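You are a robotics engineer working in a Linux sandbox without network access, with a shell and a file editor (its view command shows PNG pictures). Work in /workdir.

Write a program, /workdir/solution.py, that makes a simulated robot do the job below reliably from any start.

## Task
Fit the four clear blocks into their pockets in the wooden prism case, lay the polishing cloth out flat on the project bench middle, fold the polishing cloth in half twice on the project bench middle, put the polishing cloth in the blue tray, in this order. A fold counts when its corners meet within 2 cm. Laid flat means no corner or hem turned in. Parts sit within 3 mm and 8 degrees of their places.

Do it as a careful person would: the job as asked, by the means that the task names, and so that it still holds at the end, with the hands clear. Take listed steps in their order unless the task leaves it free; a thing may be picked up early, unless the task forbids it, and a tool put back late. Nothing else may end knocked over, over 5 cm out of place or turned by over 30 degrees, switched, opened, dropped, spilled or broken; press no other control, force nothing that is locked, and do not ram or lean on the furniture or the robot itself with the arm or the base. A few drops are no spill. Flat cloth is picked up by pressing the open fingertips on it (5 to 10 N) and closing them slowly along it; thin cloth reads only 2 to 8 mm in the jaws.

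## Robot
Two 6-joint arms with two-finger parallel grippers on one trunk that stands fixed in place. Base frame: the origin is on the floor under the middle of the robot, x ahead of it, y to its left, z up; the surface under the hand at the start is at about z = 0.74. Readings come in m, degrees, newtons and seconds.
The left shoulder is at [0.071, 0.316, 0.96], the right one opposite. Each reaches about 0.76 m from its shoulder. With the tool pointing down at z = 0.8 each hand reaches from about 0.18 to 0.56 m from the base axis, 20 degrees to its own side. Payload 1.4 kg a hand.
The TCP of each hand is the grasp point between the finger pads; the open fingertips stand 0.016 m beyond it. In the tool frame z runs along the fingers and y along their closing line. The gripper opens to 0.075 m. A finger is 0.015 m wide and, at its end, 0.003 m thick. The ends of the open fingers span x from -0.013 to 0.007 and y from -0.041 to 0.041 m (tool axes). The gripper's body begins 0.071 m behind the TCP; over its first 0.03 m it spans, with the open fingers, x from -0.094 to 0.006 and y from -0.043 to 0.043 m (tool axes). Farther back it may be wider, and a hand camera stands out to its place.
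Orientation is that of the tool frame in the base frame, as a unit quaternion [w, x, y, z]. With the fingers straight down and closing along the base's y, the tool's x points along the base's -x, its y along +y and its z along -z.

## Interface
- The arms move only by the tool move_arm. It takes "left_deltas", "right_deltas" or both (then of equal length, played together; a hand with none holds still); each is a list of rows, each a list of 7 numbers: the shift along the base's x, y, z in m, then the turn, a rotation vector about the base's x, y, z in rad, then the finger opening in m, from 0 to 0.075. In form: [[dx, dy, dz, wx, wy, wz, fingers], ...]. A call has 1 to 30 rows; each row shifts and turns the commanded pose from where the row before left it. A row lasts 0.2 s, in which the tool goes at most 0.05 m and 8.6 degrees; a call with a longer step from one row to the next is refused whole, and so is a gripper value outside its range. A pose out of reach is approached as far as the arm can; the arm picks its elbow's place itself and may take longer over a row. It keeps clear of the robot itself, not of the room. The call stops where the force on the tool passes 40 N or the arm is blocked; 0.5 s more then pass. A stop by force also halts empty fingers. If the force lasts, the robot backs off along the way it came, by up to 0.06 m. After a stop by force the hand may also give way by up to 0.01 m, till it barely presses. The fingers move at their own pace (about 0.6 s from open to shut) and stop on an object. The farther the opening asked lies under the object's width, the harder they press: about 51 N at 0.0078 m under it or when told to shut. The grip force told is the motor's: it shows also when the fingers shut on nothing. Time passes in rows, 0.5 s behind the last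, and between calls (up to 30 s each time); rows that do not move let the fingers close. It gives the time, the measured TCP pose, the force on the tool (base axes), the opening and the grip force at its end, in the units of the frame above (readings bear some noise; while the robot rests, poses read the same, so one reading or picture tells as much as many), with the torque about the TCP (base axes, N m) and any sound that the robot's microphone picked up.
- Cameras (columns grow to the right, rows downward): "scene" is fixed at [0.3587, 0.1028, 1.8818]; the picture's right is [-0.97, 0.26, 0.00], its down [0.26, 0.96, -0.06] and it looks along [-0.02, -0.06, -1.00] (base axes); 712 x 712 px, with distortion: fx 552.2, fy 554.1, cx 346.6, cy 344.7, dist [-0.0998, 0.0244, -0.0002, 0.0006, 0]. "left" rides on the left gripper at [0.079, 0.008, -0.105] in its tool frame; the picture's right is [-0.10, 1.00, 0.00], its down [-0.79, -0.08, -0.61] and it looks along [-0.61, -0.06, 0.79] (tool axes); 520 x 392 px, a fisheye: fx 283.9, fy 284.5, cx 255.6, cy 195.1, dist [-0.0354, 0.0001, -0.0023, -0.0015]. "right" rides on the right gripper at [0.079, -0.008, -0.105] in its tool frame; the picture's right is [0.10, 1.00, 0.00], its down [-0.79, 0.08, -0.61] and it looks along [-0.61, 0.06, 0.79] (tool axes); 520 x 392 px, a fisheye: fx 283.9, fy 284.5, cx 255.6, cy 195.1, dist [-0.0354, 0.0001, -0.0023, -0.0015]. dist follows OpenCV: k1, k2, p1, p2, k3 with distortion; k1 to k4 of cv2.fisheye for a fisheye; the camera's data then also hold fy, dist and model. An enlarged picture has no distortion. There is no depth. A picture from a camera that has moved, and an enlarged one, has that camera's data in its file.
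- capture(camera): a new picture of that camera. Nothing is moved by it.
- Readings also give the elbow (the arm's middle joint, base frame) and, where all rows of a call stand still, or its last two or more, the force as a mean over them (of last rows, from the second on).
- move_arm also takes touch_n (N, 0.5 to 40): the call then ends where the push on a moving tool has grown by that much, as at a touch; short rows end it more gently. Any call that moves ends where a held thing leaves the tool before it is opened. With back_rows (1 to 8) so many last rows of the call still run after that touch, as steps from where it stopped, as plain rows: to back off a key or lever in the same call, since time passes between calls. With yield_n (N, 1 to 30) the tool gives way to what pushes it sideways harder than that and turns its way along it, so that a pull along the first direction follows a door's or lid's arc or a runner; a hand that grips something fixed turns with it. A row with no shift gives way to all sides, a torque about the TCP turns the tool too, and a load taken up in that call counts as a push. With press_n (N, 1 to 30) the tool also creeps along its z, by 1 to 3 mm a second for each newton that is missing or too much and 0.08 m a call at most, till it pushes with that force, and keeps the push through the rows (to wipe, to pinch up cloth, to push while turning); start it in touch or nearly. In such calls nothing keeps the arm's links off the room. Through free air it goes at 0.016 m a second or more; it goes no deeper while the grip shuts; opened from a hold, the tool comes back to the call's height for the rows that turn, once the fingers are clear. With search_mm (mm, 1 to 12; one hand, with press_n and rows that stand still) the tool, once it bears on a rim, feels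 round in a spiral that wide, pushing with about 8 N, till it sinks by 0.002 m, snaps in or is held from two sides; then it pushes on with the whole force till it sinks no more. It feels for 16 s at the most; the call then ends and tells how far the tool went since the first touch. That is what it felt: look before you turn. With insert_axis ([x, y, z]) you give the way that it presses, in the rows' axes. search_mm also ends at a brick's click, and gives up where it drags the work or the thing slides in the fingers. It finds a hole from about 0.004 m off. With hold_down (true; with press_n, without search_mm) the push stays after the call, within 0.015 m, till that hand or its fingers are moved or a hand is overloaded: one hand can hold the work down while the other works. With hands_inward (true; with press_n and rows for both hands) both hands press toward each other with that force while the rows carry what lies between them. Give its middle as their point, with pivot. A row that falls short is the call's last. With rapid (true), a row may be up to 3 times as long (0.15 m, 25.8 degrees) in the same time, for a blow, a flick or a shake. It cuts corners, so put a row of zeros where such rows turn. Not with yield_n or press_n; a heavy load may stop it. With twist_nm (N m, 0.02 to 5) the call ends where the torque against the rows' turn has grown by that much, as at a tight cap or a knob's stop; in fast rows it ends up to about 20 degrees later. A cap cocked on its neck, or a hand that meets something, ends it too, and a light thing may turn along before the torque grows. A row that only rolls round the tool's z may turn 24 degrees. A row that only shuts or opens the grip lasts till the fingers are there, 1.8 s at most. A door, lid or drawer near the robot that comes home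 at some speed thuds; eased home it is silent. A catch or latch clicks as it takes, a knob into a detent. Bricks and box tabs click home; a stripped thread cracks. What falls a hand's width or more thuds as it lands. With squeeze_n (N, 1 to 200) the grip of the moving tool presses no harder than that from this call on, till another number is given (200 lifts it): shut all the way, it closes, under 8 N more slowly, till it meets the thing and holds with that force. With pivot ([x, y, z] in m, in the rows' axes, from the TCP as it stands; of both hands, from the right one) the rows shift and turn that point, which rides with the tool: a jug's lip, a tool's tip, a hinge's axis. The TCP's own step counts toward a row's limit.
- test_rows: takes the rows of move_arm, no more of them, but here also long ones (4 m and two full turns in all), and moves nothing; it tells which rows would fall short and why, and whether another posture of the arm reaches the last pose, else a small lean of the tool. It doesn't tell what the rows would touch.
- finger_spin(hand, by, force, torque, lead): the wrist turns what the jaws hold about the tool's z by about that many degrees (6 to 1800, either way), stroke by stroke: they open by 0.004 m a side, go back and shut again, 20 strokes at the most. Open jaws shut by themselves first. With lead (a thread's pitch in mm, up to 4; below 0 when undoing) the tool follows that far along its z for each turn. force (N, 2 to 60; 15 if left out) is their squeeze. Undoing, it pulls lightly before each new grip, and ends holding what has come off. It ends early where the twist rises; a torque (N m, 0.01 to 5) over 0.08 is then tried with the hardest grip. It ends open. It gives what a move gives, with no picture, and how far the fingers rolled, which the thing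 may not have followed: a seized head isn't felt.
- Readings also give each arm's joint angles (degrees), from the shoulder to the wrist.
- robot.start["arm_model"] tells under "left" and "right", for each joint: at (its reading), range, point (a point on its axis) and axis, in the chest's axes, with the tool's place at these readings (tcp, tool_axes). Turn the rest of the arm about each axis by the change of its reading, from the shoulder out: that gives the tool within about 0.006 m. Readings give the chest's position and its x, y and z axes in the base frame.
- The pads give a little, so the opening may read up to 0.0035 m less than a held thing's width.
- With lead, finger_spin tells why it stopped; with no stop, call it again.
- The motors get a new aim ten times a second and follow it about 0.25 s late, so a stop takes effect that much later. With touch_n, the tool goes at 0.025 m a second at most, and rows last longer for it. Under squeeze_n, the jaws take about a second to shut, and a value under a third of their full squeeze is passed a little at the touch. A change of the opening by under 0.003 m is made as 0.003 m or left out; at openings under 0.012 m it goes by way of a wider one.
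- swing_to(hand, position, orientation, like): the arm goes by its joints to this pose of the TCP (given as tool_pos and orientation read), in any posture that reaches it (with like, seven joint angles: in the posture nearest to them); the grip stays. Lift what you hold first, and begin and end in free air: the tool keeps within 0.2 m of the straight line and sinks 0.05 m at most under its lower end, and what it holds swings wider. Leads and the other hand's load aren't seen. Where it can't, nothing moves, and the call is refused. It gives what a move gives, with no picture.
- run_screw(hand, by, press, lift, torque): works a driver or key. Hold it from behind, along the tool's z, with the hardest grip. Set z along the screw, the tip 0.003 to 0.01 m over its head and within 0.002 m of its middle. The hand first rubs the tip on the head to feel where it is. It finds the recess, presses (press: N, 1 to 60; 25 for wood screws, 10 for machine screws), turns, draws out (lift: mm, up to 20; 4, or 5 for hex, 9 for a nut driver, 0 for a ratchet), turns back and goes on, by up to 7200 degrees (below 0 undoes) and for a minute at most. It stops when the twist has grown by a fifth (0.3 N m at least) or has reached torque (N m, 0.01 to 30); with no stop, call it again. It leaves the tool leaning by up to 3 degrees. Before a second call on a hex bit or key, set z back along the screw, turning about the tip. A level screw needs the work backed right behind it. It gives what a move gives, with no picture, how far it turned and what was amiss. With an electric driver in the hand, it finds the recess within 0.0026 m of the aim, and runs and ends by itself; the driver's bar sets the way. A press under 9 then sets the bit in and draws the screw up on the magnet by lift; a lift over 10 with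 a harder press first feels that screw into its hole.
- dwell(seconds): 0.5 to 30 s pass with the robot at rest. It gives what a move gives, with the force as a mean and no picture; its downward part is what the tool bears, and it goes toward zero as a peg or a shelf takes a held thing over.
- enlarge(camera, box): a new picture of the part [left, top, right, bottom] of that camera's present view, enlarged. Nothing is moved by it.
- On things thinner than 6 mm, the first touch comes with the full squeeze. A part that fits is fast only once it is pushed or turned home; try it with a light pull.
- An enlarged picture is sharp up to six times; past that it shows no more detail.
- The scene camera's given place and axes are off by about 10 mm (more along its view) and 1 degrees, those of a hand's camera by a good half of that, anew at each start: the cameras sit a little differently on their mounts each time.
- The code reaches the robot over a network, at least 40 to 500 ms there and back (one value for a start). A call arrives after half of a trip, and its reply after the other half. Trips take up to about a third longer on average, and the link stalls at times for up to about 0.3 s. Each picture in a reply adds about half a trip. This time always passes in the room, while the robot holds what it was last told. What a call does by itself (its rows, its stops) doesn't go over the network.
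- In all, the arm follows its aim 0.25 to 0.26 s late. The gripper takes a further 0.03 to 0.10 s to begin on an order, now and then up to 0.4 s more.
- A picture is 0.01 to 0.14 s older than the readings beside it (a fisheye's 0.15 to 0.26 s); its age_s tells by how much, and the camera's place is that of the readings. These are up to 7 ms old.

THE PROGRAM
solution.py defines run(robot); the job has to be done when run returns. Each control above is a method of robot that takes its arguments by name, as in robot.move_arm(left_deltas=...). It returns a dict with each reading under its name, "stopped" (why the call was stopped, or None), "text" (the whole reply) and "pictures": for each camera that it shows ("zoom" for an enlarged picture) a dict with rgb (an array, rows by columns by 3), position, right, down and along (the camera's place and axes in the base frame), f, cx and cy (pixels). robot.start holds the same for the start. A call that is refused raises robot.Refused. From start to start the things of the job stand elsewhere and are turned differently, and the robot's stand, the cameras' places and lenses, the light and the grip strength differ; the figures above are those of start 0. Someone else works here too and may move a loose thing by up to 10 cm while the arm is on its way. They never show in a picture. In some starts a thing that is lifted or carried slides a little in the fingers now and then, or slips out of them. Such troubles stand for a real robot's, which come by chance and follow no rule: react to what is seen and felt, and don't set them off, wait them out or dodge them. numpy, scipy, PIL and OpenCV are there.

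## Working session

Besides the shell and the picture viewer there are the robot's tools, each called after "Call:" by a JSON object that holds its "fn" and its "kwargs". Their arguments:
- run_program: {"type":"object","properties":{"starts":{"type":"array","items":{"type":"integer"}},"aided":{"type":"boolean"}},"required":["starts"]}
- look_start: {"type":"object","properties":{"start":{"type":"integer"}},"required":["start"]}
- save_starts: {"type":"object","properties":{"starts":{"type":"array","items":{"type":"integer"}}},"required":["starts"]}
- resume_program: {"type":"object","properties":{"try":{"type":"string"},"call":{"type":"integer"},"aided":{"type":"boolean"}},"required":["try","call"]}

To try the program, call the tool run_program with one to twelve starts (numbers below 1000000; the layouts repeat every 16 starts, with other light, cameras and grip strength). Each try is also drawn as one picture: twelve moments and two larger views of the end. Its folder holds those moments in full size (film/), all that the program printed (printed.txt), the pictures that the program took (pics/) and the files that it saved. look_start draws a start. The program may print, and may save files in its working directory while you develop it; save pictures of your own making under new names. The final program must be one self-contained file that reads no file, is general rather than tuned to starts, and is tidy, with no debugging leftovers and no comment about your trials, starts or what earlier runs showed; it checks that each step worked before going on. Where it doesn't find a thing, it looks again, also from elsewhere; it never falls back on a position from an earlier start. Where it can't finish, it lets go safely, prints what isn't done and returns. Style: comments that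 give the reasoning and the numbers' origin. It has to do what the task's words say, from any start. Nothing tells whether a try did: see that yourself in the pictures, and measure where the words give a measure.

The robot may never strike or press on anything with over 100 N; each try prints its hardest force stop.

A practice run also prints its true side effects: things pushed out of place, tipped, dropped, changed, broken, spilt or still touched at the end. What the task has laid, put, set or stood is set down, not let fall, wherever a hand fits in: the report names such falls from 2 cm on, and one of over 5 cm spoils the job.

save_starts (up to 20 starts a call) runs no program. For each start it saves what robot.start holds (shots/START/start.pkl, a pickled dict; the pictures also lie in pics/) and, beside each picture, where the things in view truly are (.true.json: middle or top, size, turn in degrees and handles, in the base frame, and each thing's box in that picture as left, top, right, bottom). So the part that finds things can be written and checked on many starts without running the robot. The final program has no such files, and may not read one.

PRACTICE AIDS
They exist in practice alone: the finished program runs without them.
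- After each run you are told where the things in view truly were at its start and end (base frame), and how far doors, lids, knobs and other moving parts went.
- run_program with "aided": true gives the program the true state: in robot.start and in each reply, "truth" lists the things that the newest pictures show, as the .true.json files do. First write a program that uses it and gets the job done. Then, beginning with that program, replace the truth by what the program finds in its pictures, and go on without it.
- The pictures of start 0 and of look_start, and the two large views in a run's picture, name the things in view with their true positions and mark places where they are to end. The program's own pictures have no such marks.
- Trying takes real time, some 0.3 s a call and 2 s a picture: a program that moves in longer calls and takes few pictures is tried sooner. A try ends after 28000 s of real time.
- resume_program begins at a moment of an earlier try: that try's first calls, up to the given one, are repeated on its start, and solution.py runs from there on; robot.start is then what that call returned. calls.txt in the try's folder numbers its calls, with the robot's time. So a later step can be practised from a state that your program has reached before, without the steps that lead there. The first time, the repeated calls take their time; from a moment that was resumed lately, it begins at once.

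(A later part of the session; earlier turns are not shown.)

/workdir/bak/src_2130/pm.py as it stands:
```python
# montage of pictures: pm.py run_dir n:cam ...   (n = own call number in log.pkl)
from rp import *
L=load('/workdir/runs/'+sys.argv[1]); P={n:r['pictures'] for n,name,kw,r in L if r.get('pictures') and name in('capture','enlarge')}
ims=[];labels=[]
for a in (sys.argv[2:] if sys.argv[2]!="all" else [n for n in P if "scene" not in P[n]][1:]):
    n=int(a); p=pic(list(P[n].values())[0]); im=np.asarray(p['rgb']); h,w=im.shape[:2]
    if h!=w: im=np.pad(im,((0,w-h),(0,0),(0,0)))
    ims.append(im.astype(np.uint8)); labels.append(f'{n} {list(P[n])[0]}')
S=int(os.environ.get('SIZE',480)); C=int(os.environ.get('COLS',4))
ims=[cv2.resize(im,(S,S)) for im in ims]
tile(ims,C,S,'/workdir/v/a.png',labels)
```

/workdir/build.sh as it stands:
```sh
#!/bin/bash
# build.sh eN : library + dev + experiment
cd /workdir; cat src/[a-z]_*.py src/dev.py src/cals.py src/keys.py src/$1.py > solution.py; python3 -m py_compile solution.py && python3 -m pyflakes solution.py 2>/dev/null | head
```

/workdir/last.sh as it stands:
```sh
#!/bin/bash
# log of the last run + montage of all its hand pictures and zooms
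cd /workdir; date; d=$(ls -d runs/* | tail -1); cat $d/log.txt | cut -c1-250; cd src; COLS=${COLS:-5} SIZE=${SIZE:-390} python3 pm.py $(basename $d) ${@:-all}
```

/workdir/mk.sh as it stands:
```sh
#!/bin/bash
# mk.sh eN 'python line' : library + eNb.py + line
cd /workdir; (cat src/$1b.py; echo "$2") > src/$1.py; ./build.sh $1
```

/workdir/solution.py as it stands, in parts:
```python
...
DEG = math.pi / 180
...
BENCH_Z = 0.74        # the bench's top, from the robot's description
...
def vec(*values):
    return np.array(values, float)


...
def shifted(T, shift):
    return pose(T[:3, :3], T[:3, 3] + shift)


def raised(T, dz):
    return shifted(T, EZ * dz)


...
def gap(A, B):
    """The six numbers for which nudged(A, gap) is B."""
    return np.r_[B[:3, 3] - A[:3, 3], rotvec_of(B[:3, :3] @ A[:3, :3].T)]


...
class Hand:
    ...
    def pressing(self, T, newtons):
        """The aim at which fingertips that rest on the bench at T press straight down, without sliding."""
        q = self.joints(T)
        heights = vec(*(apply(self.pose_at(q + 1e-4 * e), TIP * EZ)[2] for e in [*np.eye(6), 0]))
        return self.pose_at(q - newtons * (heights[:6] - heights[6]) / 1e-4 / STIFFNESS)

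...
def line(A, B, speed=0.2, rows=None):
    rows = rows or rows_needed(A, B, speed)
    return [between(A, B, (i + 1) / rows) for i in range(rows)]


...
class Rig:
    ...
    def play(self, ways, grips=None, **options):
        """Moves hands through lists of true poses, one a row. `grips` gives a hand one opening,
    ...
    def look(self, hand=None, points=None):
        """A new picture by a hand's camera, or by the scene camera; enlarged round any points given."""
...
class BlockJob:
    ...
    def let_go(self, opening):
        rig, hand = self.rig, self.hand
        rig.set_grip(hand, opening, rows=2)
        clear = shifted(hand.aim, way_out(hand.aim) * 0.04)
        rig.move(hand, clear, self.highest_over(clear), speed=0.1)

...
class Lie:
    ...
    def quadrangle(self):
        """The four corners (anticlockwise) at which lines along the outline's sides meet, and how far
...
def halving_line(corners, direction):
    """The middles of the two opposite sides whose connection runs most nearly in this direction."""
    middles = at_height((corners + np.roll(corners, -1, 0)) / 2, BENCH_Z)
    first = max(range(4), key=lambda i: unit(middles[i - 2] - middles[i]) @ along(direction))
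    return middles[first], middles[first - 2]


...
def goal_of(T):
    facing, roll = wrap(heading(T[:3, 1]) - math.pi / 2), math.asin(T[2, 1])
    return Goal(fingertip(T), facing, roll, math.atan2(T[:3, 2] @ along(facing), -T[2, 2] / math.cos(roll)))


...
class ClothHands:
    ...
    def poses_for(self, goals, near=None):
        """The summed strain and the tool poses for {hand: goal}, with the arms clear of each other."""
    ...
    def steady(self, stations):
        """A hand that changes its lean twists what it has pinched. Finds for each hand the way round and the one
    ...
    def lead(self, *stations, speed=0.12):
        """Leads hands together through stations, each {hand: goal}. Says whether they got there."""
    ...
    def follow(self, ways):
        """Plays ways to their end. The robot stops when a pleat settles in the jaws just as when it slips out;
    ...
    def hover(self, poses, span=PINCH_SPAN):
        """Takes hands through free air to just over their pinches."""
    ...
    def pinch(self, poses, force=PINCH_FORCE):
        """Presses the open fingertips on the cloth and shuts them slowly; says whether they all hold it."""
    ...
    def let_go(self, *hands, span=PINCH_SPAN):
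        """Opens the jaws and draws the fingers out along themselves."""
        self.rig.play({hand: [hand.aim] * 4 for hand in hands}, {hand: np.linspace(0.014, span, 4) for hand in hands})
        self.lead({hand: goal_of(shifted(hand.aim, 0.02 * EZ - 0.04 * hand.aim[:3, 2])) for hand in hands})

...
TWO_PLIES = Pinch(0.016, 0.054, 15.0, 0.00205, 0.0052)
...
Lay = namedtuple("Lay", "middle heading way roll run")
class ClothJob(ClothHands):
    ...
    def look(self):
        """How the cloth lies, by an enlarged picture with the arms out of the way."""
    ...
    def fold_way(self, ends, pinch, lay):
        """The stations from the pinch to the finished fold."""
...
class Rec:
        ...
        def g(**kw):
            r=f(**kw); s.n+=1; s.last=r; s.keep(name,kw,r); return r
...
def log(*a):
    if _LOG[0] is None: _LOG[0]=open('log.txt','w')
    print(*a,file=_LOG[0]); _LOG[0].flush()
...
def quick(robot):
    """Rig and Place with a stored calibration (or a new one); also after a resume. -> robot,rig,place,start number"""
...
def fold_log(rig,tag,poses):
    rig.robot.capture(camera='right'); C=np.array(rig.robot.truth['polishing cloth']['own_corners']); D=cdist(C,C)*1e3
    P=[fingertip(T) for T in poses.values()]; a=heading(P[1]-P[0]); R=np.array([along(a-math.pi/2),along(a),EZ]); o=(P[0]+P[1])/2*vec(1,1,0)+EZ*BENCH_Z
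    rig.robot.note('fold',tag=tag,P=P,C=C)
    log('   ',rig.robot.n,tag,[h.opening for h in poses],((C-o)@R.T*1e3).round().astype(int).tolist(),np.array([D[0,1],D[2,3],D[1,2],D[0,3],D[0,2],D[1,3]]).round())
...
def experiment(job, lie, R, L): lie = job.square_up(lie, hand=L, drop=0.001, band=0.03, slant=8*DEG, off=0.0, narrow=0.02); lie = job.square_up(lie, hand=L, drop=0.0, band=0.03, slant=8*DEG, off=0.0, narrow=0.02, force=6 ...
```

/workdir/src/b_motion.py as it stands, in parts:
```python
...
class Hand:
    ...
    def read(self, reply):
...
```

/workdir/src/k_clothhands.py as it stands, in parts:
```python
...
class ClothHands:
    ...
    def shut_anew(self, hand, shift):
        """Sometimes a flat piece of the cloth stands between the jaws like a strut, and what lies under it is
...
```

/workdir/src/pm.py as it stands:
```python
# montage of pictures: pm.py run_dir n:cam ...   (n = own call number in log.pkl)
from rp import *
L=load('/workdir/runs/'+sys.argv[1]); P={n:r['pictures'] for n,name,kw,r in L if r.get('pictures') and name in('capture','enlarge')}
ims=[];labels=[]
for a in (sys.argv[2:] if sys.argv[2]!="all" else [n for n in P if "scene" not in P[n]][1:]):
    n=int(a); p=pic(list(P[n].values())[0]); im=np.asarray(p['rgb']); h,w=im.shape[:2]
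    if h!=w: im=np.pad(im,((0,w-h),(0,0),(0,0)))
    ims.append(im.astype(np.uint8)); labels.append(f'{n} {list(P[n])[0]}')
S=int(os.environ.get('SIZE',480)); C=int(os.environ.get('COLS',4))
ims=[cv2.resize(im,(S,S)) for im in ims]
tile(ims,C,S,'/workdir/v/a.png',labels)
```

```bash
cd /workdir && cat > src/e43b.py <<'E'

class Z(ClothJob):
    def soft(self, lie, close=(0.007, 0.0), pinch=TWO_PLIES, tighten=(), land=True):
        R, L = H = self.right, self.left; rig = self.rig
        y = lie.middle[1] + 0.05
        lays = [Lay(vec(x, y, BENCH_Z), angle * DEG, 1, roll * DEG, 0.22) for roll in (32, 24) for angle in (100, 90) for x in (0.41, 0.39)]
        right, left = halving_line(lie.quadrangle()[0], 105 * DEG); self.facing_play = 8 * DEG; strain = math.inf
        for lay in lays:
            option = self.steady(self.fold_way((right, left), pinch, lay))
            if option[0] < strain - 2: strain, stations = option
            if strain < 8: break
        log(' fold', round(strain, 1), [(round(g.facing / DEG), round(g.lean / DEG)) for g in stations[0].values()])
        poses = self.poses_for(stations[0])[1]; self.hover(poses, pinch.span)
        self.lead({hand: goal_of(raised(T, 0.035)) for hand, T in poses.items()}, {hand: goal_of(raised(T, 0.012)) for hand, T in poses.items()})
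        ways = {}
        for hand, T in poses.items():
            poses[hand] = T = shifted(T, -np.clip(gap(hand.aim, hand.at)[:3], -0.004, 0.004) * vec(1, 1, 0))
            ways[hand] = line(hand.aim, T, rows=2) + line(T, hand.pressing(T, pinch.force), rows=3)
        st = rig.play({hand: way + way[-1:] * 9 for hand, way in ways.items()}, {hand: np.r_[np.ones(6) * pinch.span, np.linspace(pinch.span, 0.013, 6), c, c] for hand, c in zip(H, close)})
        gl = lambda tag: log('  ', tag, [(h.opening, rig.robot.last[h.side + '_grasp_force']) for h in H])
        gl(f'shut {st}'); fold_log(rig, 'shut', poses)
        self.follow({hand: line(hand.aim, T, rows=2) + [raised(T, 0.012)] for hand, T in poses.items()})
        gl('up'); fold_log(rig, 'up', poses)
        aims = lambda: {h: h.aim for h in H}
        self.lead(*stations[1:4]); gl('hang'); fold_log(rig, 'hang', aims())
        for c in tighten:
            rig.play({R: [R.aim] * 4}, {R: c}); gl(f'tight {c}'); fold_log(rig, 'hang', aims())
        if land:
            self.lead(*stations[4:]); fold_log(rig, 'down', aims())
            self.let_go(*H, span=0.026)
            self.tag = 'fold2'
            return self.look()

def run(robot):
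    robot, rig, place, s = quick(robot)
    try:
        job = Z(place); job.tag = 'turned'; lie = job.look(); R, L = job.right, job.left
        experiment(job, lie, R, L)
    except Exception:
        import traceback; log(traceback.format_exc())
    log('end', robot.n, _tm.time() - robot.t0)
E
./mk.sh e43 'def experiment(job, lie, R, L): job.soft(lie, close=(0.007, 0.004))' && python3 src/names.py solution.py
```

```text
unused globals ['BlockJob', 'run', 'szoom', 'top_of']
methods never used ['feed_top', 'fold_twice', 'lay_out', 'make_room', 'on_level', 'put_away', 'szoom', 'tray_back', 'work']
attrs stored never read []
attrs read never defined ['FLOOR', 'FOAM', 'FRAME', 'POCKETS', 'slant']
```

Call:
{"fn": "resume_program", "kwargs": {"try": "052_start0", "call": 103, "aided": true}}

```text
start 0: the program ran to its end; ended at 357 s after 24 calls; force stops 0; side effects: none; picture: runs/064_start0/film.png
truly, at the start (base frame, m): wooden prism case middle [0.608, 0.378, 0.75], turned 172.0 degrees; triangular prism middle [0.346, 0.395, 0.765], turned -70.0 degrees; half-round block middle [0.266, 0.523, 0.754], turned -86.0 degrees; oblong block middle [0.436, 0.367, 0.765], turned -126.0 degrees; round block middle [0.458, 0.475, 0.759], turned -96.0 degrees; polishing cloth middle [0.446, 0.063, 0.764], its own corners [[0.435, 0.18, 0.741], [0.477, 0.101, 0.741], [0.435, -0.082, 0.741], [0.411, 0.116, 0.776]], 17% lying open; cloth tray top [0.451, -0.242, 0.744], turned -96.0 degrees; prism board middle [0.369, 0.438, 0.746], turned -90.0 degrees; blue tray middle [0.451, -0.242, 0.752], turned -96.0 degrees
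truly, at the end (base frame, m): wooden prism case middle [0.608, 0.378, 0.75], turned 172.0 degrees; triangular prism middle [0.346, 0.395, 0.765], turned -70.0 degrees; half-round block middle [0.266, 0.523, 0.754], turned -86.0 degrees; oblong block middle [0.436, 0.367, 0.765], turned -126.0 degrees; round block middle [0.458, 0.475, 0.759], turned -96.0 degrees; polishing cloth middle [0.411, 0.114, 0.748], its own corners [[0.5, 0.057, 0.741], [0.506, 0.105, 0.741], [0.513, 0.075, 0.741], [0.5, 0.023, 0.741]], 30% lying open; project bench middle top [0.49, 0.108, 0.74], turned -90.0 degrees; cloth tray top [0.452, -0.286, 0.744], turned -97.0 degrees; prism board middle [0.369, 0.438, 0.746], turned -90.0 degrees
```

```bash
cd /workdir && ./last.sh | cut -c1-200
```

```text
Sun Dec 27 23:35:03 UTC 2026
4 == turned share 0.50 quad [173. 349. 174. 353.] flaw 4 open 0.49 top 0.755 mid [ 0.453 -0.04 ] d01,23,12,03,02,13 [ 13.  10. 345. 341. 351. 335.] C [[-173, -26, 8], [-166, -29, -3], [174, 28, -2], [
 fold 0.8 [(99, 35), (279, 30)]
   shut stopped in row 14 (left hand): the held thing left the tool; the commanded pose is now the measured one [(0.0106, 26.5), (0.0045, 5.9)]
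    8 shut [0.0106, 0.0045] [[-163, -81, 11], [-157, -86, 1], [153, -79, 2], [143, -78, 4]] [ 13.  11. 311. 306. 317. 300.]
   up [(0.0106, 26.4), (0.0045, 5.6)]
    10 up [0.0106, 0.0045] [[-167, -75, 12], [-160, -80, 1], [151, -83, 2], [137, -82, 4]] [ 14.  14. 311. 304. 318. 297.]
   hang [(0.0105, 25.9), (0.0043, 4.5)]
    12 hang [0.0105, 0.0043] [[-55, -59, 16], [-57, -21, 2], [-48, -56, 1], [-8, -91, 28]] [41. 60. 35. 58. 17. 89.]
    14 down [0.0105, 0.0043] [[142, -55, 1], [157, -8, 1], [158, -39, 1], [135, -88, 1]] [49. 55. 31. 34. 23. 83.]
20 == fold2 share 0.30 quad [177. 181. 228. 202.] flaw 44 open 0.3 top 0.769 mid [0.505 0.065] d01,23,12,03,02,13 [48. 54. 31. 34. 22. 82.] C [[-5, -8, 0], [1, 40, 0], [8, 10, 0], [-5, -42, 0]] 
end 20 132.9384753704071
```

View /workdir/v/a.png

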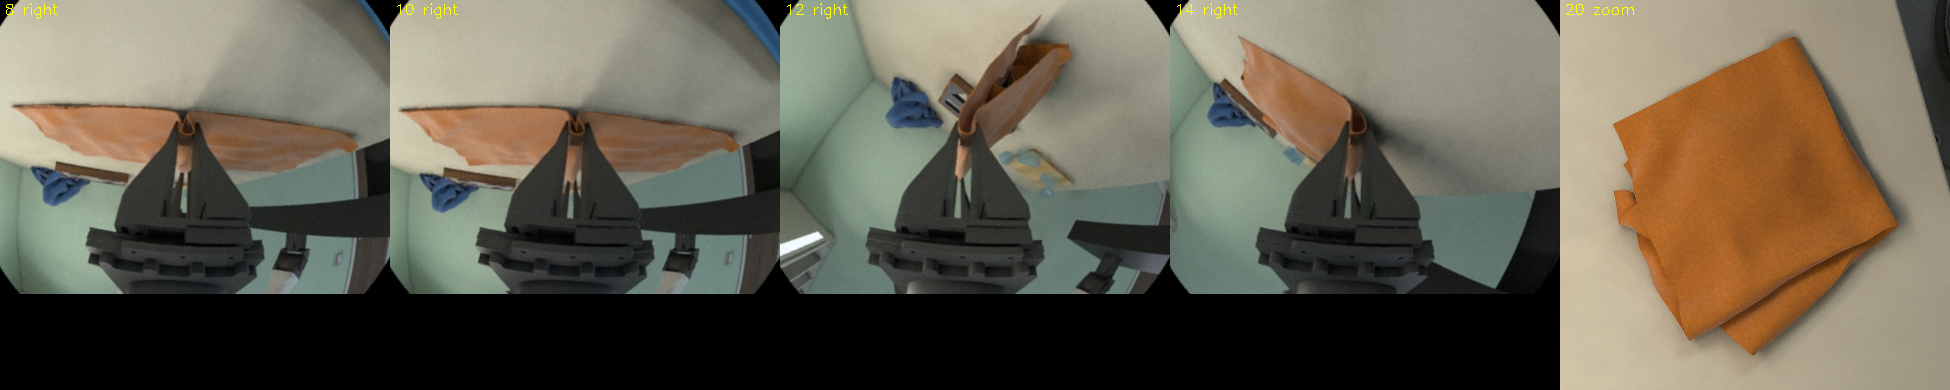

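```bash
cd /workdir && sed -i 's/def soft(self, lie, close=(0.007, 0.0), pinch=TWO_PLIES, tighten=(), land=True):/def soft(self, lie, close=(0.007, 0.0), pinch=TWO_PLIES, tighten=(), land=True, shift=(0,0)):/; s/self.fold_way((right, left), pinch, lay)/self.fold_way((right + EX * shift[0], left + EX * shift[1]), pinch, lay)/' src/e43b.py && ./mk.sh e43 'def experiment(job, lie, R, L): job.soft(lie, close=(0.005, 0.004), shift=(-0.005,0))'
```

```text
(no output)
```

Call:
{"fn": "resume_program", "kwargs": {"try": "052_start0", "call": 103, "aided": true}}

```text
start 0: the program ran to its end; ended at 358 s after 24 calls; force stops 0; side effects: none; picture: runs/065_start0/film.png
truly, at the start (base frame, m): wooden prism case middle [0.608, 0.378, 0.75], turned 172.0 degrees; triangular prism middle [0.346, 0.395, 0.765], turned -70.0 degrees; half-round block middle [0.266, 0.523, 0.754], turned -86.0 degrees; oblong block middle [0.436, 0.367, 0.765], turned -126.0 degrees; round block middle [0.458, 0.475, 0.759], turned -96.0 degrees; polishing cloth middle [0.446, 0.063, 0.764], its own corners [[0.435, 0.18, 0.741], [0.477, 0.101, 0.741], [0.435, -0.082, 0.741], [0.411, 0.116, 0.776]], 17% lying open; cloth tray top [0.451, -0.242, 0.744], turned -96.0 degrees; prism board middle [0.369, 0.438, 0.746], turned -90.0 degrees; blue tray middle [0.451, -0.242, 0.752], turned -96.0 degrees
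truly, at the end (base frame, m): wooden prism case middle [0.608, 0.378, 0.75], turned 172.0 degrees; triangular prism middle [0.346, 0.395, 0.765], turned -70.0 degrees; half-round block middle [0.266, 0.523, 0.754], turned -86.0 degrees; oblong block middle [0.436, 0.367, 0.765], turned -126.0 degrees; round block middle [0.458, 0.475, 0.759], turned -96.0 degrees; polishing cloth middle [0.409, 0.097, 0.743], its own corners [[0.487, 0.027, 0.741], [0.501, 0.036, 0.741], [0.524, 0.037, 0.744], [0.511, 0.032, 0.746]], 27% lying open; project bench middle top [0.49, 0.108, 0.74], turned -90.0 degrees; cloth tray top [0.452, -0.286, 0.744], turned -97.0 degrees; prism board middle [0.369, 0.438, 0.746], turned -90.0 degrees
```

```bash
cd /workdir && ./last.sh | cut -c1-200
```

```text
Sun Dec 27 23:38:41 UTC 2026
4 == turned share 0.50 quad [173. 349. 174. 353.] flaw 4 open 0.49 top 0.755 mid [ 0.453 -0.04 ] d01,23,12,03,02,13 [ 13.  10. 345. 341. 351. 335.] C [[-173, -26, 8], [-166, -29, -3], [174, 28, -2], [
 fold 0.8 [(98, 35), (278, 30)]
   shut stopped in row 13 (right hand): the held thing left the tool; the commanded pose is now the measured one [(0.003, 35.2), (0.0099, 31.0)]
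    8 shut [0.003, 0.0099] [[-158, -88, 10], [-152, -93, 1], [159, -79, 2], [146, -77, 4]] [ 12.  13. 311. 305. 317. 298.]
   up [(0.0043, 1.5), (0.0083, 24.4)]
    10 up [0.0043, 0.0083] [[-153, -92, 12], [-148, -96, 1], [161, -77, 2], [149, -76, 4]] [ 13.  12. 310. 303. 315. 298.]
   hang [(0.0043, 0.9), (0.0085, 25.8)]
    12 hang [0.0043, 0.0085] [[-43, -81, 30], [-33, -80, 27], [-16, -78, 1], [-9, -80, 17]] [11. 18. 31. 37. 40. 26.]
    14 down [0.0044, 0.0085] [[124, -81, 1], [140, -75, 1], [161, -79, 4], [149, -82, 6]] [17. 13. 22. 25. 37. 12.]
20 == fold2 share 0.27 quad [179. 186. 176. 189.] flaw 4 open 0.27 top 0.756 mid [0.506 0.033] d01,23,12,03,02,13 [17. 14. 23. 25. 38. 12.] C [[-19, -6, -2], [-5, 3, -2], [18, 4, 1], [5, -1, 3]] 
end 20 143.924644947052
```

View /workdir/v/a.png

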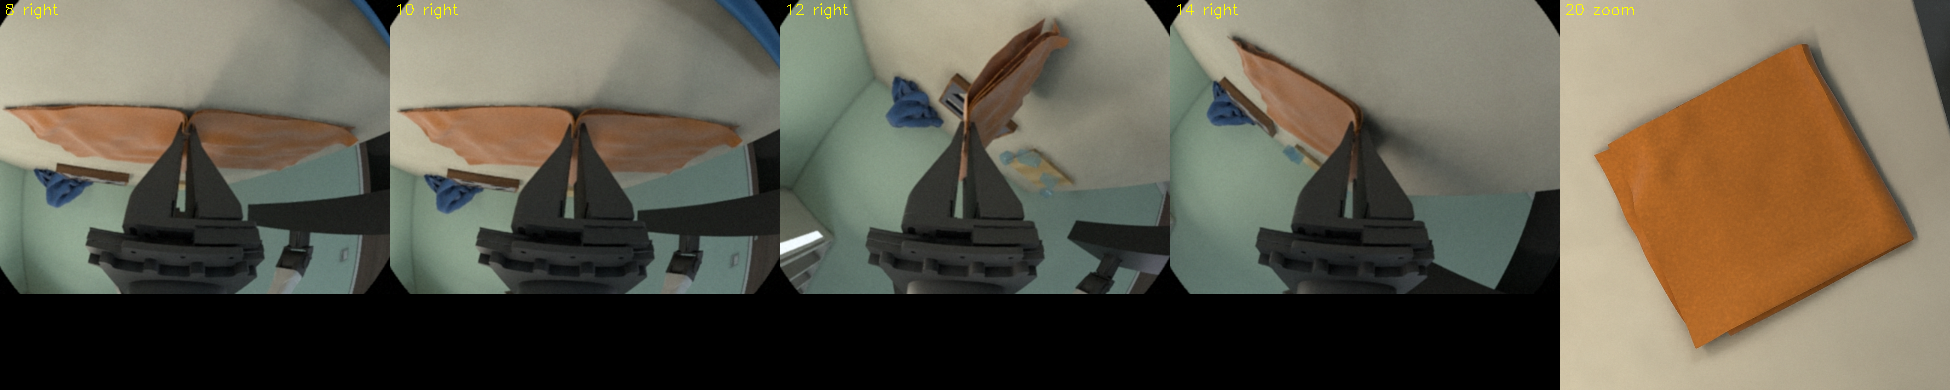

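```bash
cd /workdir && python3 - <<'E'
s=open('src/e43b.py').read()
s=s.replace("shift=(0,0)):","shift=(0,0), squeeze=None):")
s=s.replace("        self.follow({hand: line(hand.aim, T, rows=2) + [raised(T, 0.012)] for hand, T in poses.items()})\n","""        if st: rig.play({hand: way[-1:] * 4 for hand, way in ways.items()}, {hand: np.linspace(hand.opening, c, 4) for hand, c in zip(H, close)})
        self.follow({hand: line(hand.aim, T, rows=2) + [raised(T, 0.004)] for hand, T in poses.items()})
        for sh in (0.005, -0.003, 0.002, -0.005):
            if R.opening > pinch.most: self.shut_anew(R, sh)
        if squeeze:
            gl('full'); rig.play({R: [R.aim] * 3}, squeeze_n=squeeze)
""")
open('src/e43b.py','w').write(s)
E
./mk.sh e43 'def experiment(job, lie, R, L): job.soft(lie, close=(0, 0), shift=(0.004,0), squeeze=3)'
```

```text
(no output)
```

Call:
{"fn": "resume_program", "kwargs": {"try": "052_start0", "call": 103, "aided": true}}

```text
start 0: the program ran to its end; ended at 379 s after 30 calls; force stops 0; side effects: none; picture: runs/066_start0/film.png
truly, at the start (base frame, m): wooden prism case middle [0.608, 0.378, 0.75], turned 172.0 degrees; triangular prism middle [0.346, 0.395, 0.765], turned -70.0 degrees; half-round block middle [0.266, 0.523, 0.754], turned -86.0 degrees; oblong block middle [0.436, 0.367, 0.765], turned -126.0 degrees; round block middle [0.458, 0.475, 0.759], turned -96.0 degrees; polishing cloth middle [0.446, 0.063, 0.764], its own corners [[0.435, 0.18, 0.741], [0.477, 0.101, 0.741], [0.435, -0.082, 0.741], [0.411, 0.116, 0.776]], 17% lying open; cloth tray top [0.451, -0.242, 0.744], turned -96.0 degrees; prism board middle [0.369, 0.438, 0.746], turned -90.0 degrees; blue tray middle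 [0.451, -0.242, 0.752], turned -96.0 degrees
truly, at the end (base frame, m): wooden prism case middle [0.608, 0.378, 0.75], turned 172.0 degrees; triangular prism middle [0.346, 0.395, 0.765], turned -70.0 degrees; half-round block middle [0.266, 0.523, 0.754], turned -86.0 degrees; oblong block middle [0.436, 0.367, 0.765], turned -126.0 degrees; round block middle [0.458, 0.475, 0.759], turned -96.0 degrees; polishing cloth middle [0.408, 0.097, 0.744], its own corners [[0.496, 0.036, 0.741], [0.509, 0.05, 0.741], [0.516, 0.023, 0.741], [0.498, 0.02, 0.743]], 27% lying open; project bench middle top [0.49, 0.108, 0.74], turned -90.0 degrees; cloth tray top [0.452, -0.286, 0.744], turned -97.0 degrees; prism board middle [0.369, 0.438, 0.746], turned -90.0 degrees
```

```bash
cd /workdir && ./last.sh | cut -c1-200
```

```text
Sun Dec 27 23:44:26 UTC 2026
4 == turned share 0.50 quad [173. 349. 174. 353.] flaw 4 open 0.49 top 0.755 mid [ 0.453 -0.04 ] d01,23,12,03,02,13 [ 13.  10. 345. 341. 351. 335.] C [[-173, -26, 8], [-166, -29, -3], [174, 28, -2], [
 fold 0.8 [(101, 35), (281, 30)]
   shut stopped in row 12 (right hand): the held thing left the tool; the commanded pose is now the measured one [(0.0128, 4.1), (0.0132, 0.3)]
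    8 shut [0.0128, 0.0132] [[-168, -78, 11], [-162, -83, 1], [149, -83, 2], [138, -82, 3]] [ 13.  11. 311. 306. 317. 300.]
   anew right 0.0085
   anew right 0.0034
   full [(0.0034, 20.4), (0.0034, 6.1)]
   up [(0.0034, 19.9), (0.0034, 6.4)]
    16 up [0.0034, 0.0034] [[-157, -79, 11], [-163, -77, 1], [149, -84, 2], [134, -85, 4]] [ 12.  15. 312. 291. 306. 297.]
   hang [(0.0032, 19.4), (0.0032, 5.4)]
    18 hang [0.0032, 0.0032] [[-28, -72, 20], [-15, -63, 10], [16, -85, 12], [9, -87, 31]] [18. 20. 38. 41. 46. 40.]
    20 down [0.0032, 0.0033] [[135, -73, 1], [150, -63, 1], [151, -89, 1], [133, -89, 3]] [18. 18. 27. 16. 23. 31.]
26 == fold2 share 0.27 quad [175. 182. 193. 180.] flaw 21 open 0.27 top 0.757 mid [0.505 0.032] d01,23,12,03,02,13 [19. 18. 28. 16. 24. 32.] C [[-9, 4, 0], [4, 18, 0], [11, -9, 0], [-7, -12, 2]] 
end 26 224.36562156677246
```

View /workdir/v/a.png

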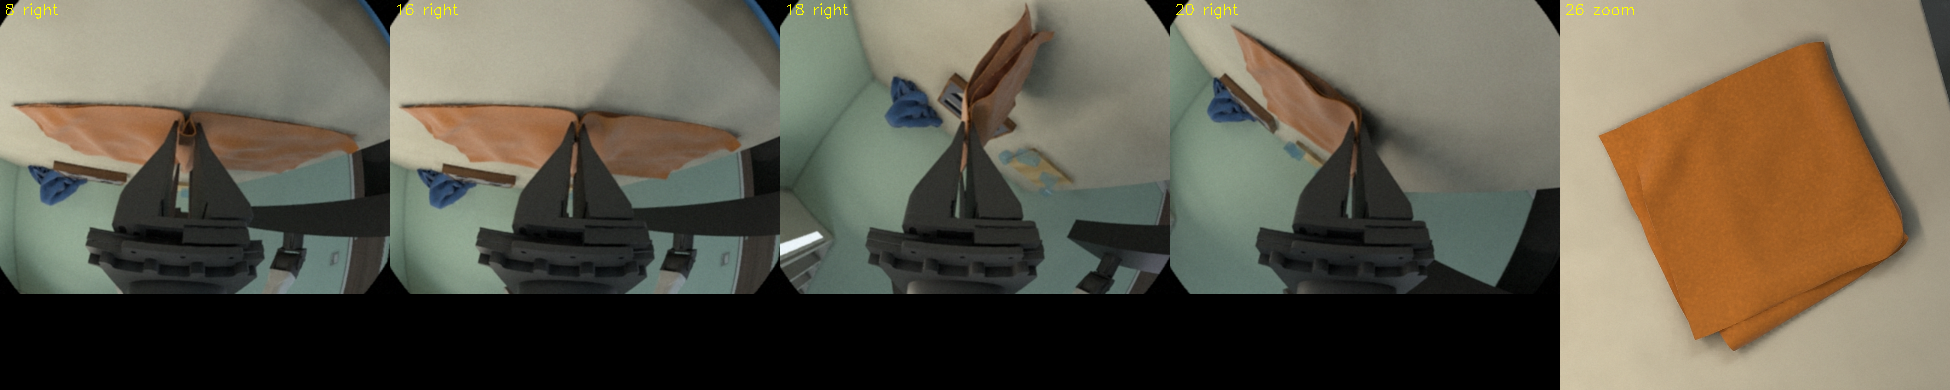

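```bash
cd /workdir && python3 - <<'E'
s=open('src/e43b.py').read()
s=s.replace("rig.play({R: [R.aim] * 3}, squeeze_n=squeeze)","log('relax', rig.play({R: [R.aim] * 3}, {R: squeeze}))")
open('src/e43b.py','w').write(s)
E
./mk.sh e43 'def experiment(job, lie, R, L): job.soft(lie, close=(0, 0), shift=(0.008,0.002), squeeze=0.0048)'
```

```text
(no output)
```

Call:
{"fn": "resume_program", "kwargs": {"try": "052_start0", "call": 103, "aided": true}}

```text
start 0: the program ran to its end; ended at 386 s after 33 calls; force stops 0; side effects: none; picture: runs/067_start0/film.png
truly, at the start (base frame, m): wooden prism case middle [0.608, 0.378, 0.75], turned 172.0 degrees; triangular prism middle [0.346, 0.395, 0.765], turned -70.0 degrees; half-round block middle [0.266, 0.523, 0.754], turned -86.0 degrees; oblong block middle [0.436, 0.367, 0.765], turned -126.0 degrees; round block middle [0.458, 0.475, 0.759], turned -96.0 degrees; polishing cloth middle [0.446, 0.063, 0.764], its own corners [[0.435, 0.18, 0.741], [0.477, 0.101, 0.741], [0.435, -0.082, 0.741], [0.411, 0.116, 0.776]], 17% lying open; cloth tray top [0.451, -0.242, 0.744], turned -96.0 degrees; prism board middle [0.369, 0.438, 0.746], turned -90.0 degrees; blue tray middle [0.451, -0.242, 0.752], turned -96.0 degrees
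truly, at the end (base frame, m): wooden prism case middle [0.608, 0.378, 0.75], turned 172.0 degrees; triangular prism middle [0.346, 0.395, 0.765], turned -70.0 degrees; half-round block middle [0.266, 0.523, 0.754], turned -86.0 degrees; oblong block middle [0.436, 0.367, 0.765], turned -126.0 degrees; round block middle [0.458, 0.475, 0.759], turned -96.0 degrees; polishing cloth middle [0.408, 0.107, 0.745], its own corners [[0.497, 0.042, 0.741], [0.466, 0.087, 0.741], [0.527, 0.061, 0.741], [0.502, 0.031, 0.741]], 28% lying open; project bench middle top [0.49, 0.108, 0.74], turned -90.0 degrees; cloth tray top [0.452, -0.286, 0.744], turned -97.0 degrees; prism board middle [0.369, 0.438, 0.746], turned -90.0 degrees
```

```bash
cd /workdir && ./last.sh | cut -c1-200
```

```text
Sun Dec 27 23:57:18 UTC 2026
4 == turned share 0.50 quad [173. 349. 174. 353.] flaw 4 open 0.49 top 0.755 mid [ 0.453 -0.04 ] d01,23,12,03,02,13 [ 13.  10. 345. 341. 351. 335.] C [[-173, -26, 8], [-166, -29, -3], [174, 28, -2], [
 fold 0.8 [(101, 35), (281, 30)]
   shut None [(0.0087, 47.6), (0.0031, 22.7)]
    8 shut [0.0087, 0.0031] [[-171, -73, 12], [-164, -78, 1], [144, -84, 2], [132, -83, 4]] [ 14.  12. 308. 303. 315. 296.]
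   anew right 0.0085
   anew right 0.0089
   anew right 0.0079
   anew right 0.0087
   full [(0.0087, 41.7), (0.003, 22.4)]
relax None
   up [(0.0099, 31.0), (0.003, 22.6)]
    19 up [0.0099, 0.003] [[-171, -64, 12], [-166, -69, 1], [148, -88, 2], [135, -87, 4]] [ 13.  13. 315. 307. 320. 302.]
   hang [(0.0098, 30.8), (0.003, 22.6)]
    21 hang [0.0098, 0.003] [[-34, -62, 14], [-33, -29, 1], [10, -49, 1], [-12, -80, 31]] [36. 49. 48. 33. 48. 63.]
    23 down [0.0098, 0.003] [[136, -68, 1], [114, -19, 1], [170, -55, 1], [139, -80, 1]] [54. 40. 66. 12. 36. 66.]
29 == fold2 share 0.28 quad [174. 202. 199. 176.] flaw 22 open 0.28 top 0.761 mid [0.498 0.055] d01,23,12,03,02,13 [55. 39. 66. 12. 36. 67.] C [[-1, -13, 0], [-32, 32, 0], [29, 6, 0], [4, -24, 0]] 
end 29 443.45192074775696
```

View /workdir/v/a.png

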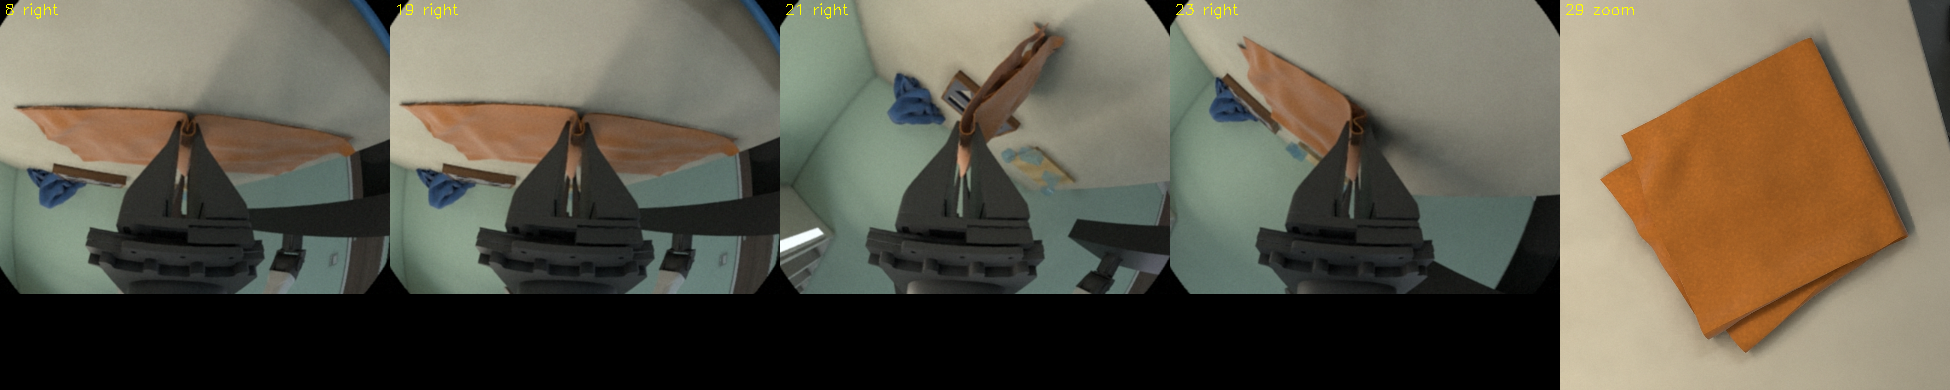

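```bash
cd /workdir && python3 - <<'E'
s=open('src/e43b.py').read()
s=s.replace("""        for sh in (0.005, -0.003, 0.002, -0.005):
            if R.opening > pinch.most: self.shut_anew(R, sh)
""","""        if R.opening > 0.007: gl('JAM'); return
""")
open('src/e43b.py','w').write(s)
E
./mk.sh e43 'def experiment(job, lie, R, L): job.soft(lie, close=(0.005, 0.004), shift=(0.004,0.0), pinch=TWO_PLIES._replace(span=0.045))'
```

```text
(no output)
```

Call:
{"fn": "resume_program", "kwargs": {"try": "052_start0", "call": 103, "aided": true}}

```text
start 0: the program ran to its end; ended at 354 s after 25 calls; force stops 0; side effects: none; picture: runs/068_start0/film.png
truly, at the start (base frame, m): wooden prism case middle [0.608, 0.378, 0.75], turned 172.0 degrees; triangular prism middle [0.346, 0.395, 0.765], turned -70.0 degrees; half-round block middle [0.266, 0.523, 0.754], turned -86.0 degrees; oblong block middle [0.436, 0.367, 0.765], turned -126.0 degrees; round block middle [0.458, 0.475, 0.759], turned -96.0 degrees; polishing cloth middle [0.446, 0.063, 0.764], its own corners [[0.435, 0.18, 0.741], [0.477, 0.101, 0.741], [0.435, -0.082, 0.741], [0.411, 0.116, 0.776]], 17% lying open; cloth tray top [0.451, -0.242, 0.744], turned -96.0 degrees; prism board middle [0.369, 0.438, 0.746], turned -90.0 degrees; blue tray middle [0.451, -0.242, 0.752], turned -96.0 degrees
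truly, at the end (base frame, m): wooden prism case middle [0.608, 0.378, 0.75], turned 172.0 degrees; triangular prism middle [0.346, 0.395, 0.765], turned -70.0 degrees; half-round block middle [0.266, 0.523, 0.754], turned -86.0 degrees; oblong block middle [0.436, 0.367, 0.765], turned -126.0 degrees; round block middle [0.458, 0.475, 0.759], turned -96.0 degrees; polishing cloth middle [0.422, 0.14, 0.751], its own corners [[0.467, 0.105, 0.751], [0.474, 0.109, 0.741], [0.537, 0.101, 0.741], [0.526, 0.086, 0.744]], 23% lying open; project bench middle top [0.49, 0.108, 0.74], turned -90.0 degrees; cloth tray top [0.452, -0.286, 0.744], turned -97.0 degrees; prism board middle [0.369, 0.438, 0.746], turned -90.0 degrees
```

```bash
cd /workdir && ./last.sh | cut -c1-200; grep -h " fold [0-9]\|right shut\|left shut" runs/060_start0/log.txt | tail -22 | cut -c1-200
```

```text
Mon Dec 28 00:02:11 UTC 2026
4 == turned share 0.50 quad [173. 349. 174. 353.] flaw 4 open 0.49 top 0.755 mid [ 0.453 -0.04 ] d01,23,12,03,02,13 [ 13.  10. 345. 341. 351. 335.] C [[-173, -26, 8], [-166, -29, -3], [174, 28, -2], [
 fold 1.0 [(101, 35), (281, 30)]
   shut None [(0.0062, 17.6), (0.0044, 5.7)]
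    8 shut [0.0062, 0.0044] [[-167, -83, 11], [-163, -87, 1], [153, -85, 2], [143, -83, 3]] [ 12.  10. 316. 310. 320. 306.]
  STOP stopped in row 3 (left hand): the held thing left the tool; the commanded pose is now the measured one ['stopped in row 3 (left hand): the held thing left the tool; the commanded pose is now th
   up [(0.0042, 0.2), (0.0039, 3.5)]
    11 up [0.0042, 0.0039] [[-167, -84, 13], [-163, -87, 1], [156, -84, 2], [145, -83, 4]] [ 13.  11. 319. 313. 324. 308.]
   hang [(0.0041, 0.0), (0.0038, 3.3)]
    13 hang [0.0041, 0.0038] [[-69, 5, 4], [-64, 2, 1], [-10, -34, 1], [-18, -30, 1]] [ 7.  9. 64. 62. 71. 56.]
    15 down [0.0041, 0.0038] [[123, -1, 11], [130, 2, 1], [190, -18, 1], [176, -30, 4]] [13. 18. 63. 61. 70. 56.]
21 == fold2 share 0.23 quad [163. 128. 210. 203.] flaw 22 open 0.23 top 0.773 mid [0.501 0.1  ] d01,23,12,03,02,13 [13. 19. 64. 62. 71. 57.] C [[-34, 5, 7], [-27, 9, -3], [36, 1, -3], [25, -14, 0]] 
end 21 157.54453039169312
   543 right shut [-1.3 -0.8  1.1 -0.1  0.   0.2] F [-0.9   0.05 11.75] 0.0023 48.6 [12. 10.]
   543 left shut [-3.4  0.2  1.6  0.2  0.2 -0.3] F [-0.76 -0.15 12.13] 0.0075 16.9 [12. 10.]
   565 right shut [-1.5  1.9  2.2  0.2 -0.3  0.3] F [-0.2   0.16 11.68] 0.0019 50.9 [47. 28.]
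   565 left shut [-0.9 -3.3 -0.4 -0.8 -0.5 -0.4] F [-0.88  0.27 12.85] 0.0056 10.5 [47. 10.]
 fold 0.0 Lay(middle=array([0.42  , 0.0746, 0.74  ]), heading=1.5707963267948966, way=1, roll=0.5235987755982988, run=0.24) [(88, 10), (268, 0)]
   589 right shut [-0.7  1.3 -0.   0.2 -0.   0.2] F [-0.78  0.28 13.71] 0.0019 48.6 [88. 10.]
   589 left shut [-2.5 -0.1 -0.  -0.2 -0.1 -0.3] F [ 0.35 -0.36 13.76] 0.0018 47.0 [-92.   0.]
 fold 1.2 Lay(middle=array([0.41  , 0.0546, 0.74  ]), heading=1.7453292519943295, way=1, roll=0.5585053606381855, run=0.22) [(96, 30), (276, 35)]
   609 right shut [-1.  -0.1  0.5 -0.4  0.7 -0.4] F [-0.92 -0.86 19.08] 0.0102 48.7 [96. 30.]
   609 left shut [-4.1  3.3  0.   1.   0.1  0.4] F [-0.25  1.22 18.19] 0.003 12.5 [-84.  35.]
   654 right shut [ 1.2  2.1  0.2  0.2 -0.2 -0.2] F [ 0.51 -0.7  13.76] 0.0054 10.1 [-16.   0.]
   664 right shut [ 1.4  0.1  0.4 -0.1 -0.  -0.4] F [-0.42 -1.06 13.4 ] 0.0017 50.9 [-14.   0.]
   674 right shut [-0.8  0.7  0.1  0.5  0.2 -0. ] F [-0.92 -0.49 12.98] 0.0017 51.0 [-14.   0.]
   684 right shut [ 4.3  5.  -0.2  1.2 -0.5 -0.1] F [-0.72 -0.08 12.21] 0.0064 8.6 [-15.   0.]
   694 right shut [ 4.2  5.9 -0.1  1.5 -0.7 -0.3] F [ 0.49  0.36 13.61] 0.0052 8.7 [-15.   0.]
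   704 right shut [ 2.6  4.1 -0.1  1.3 -0.1 -0.1] F [-0.84 -0.21 13.61] 0.0044 11.0 [-16.   0.]
```

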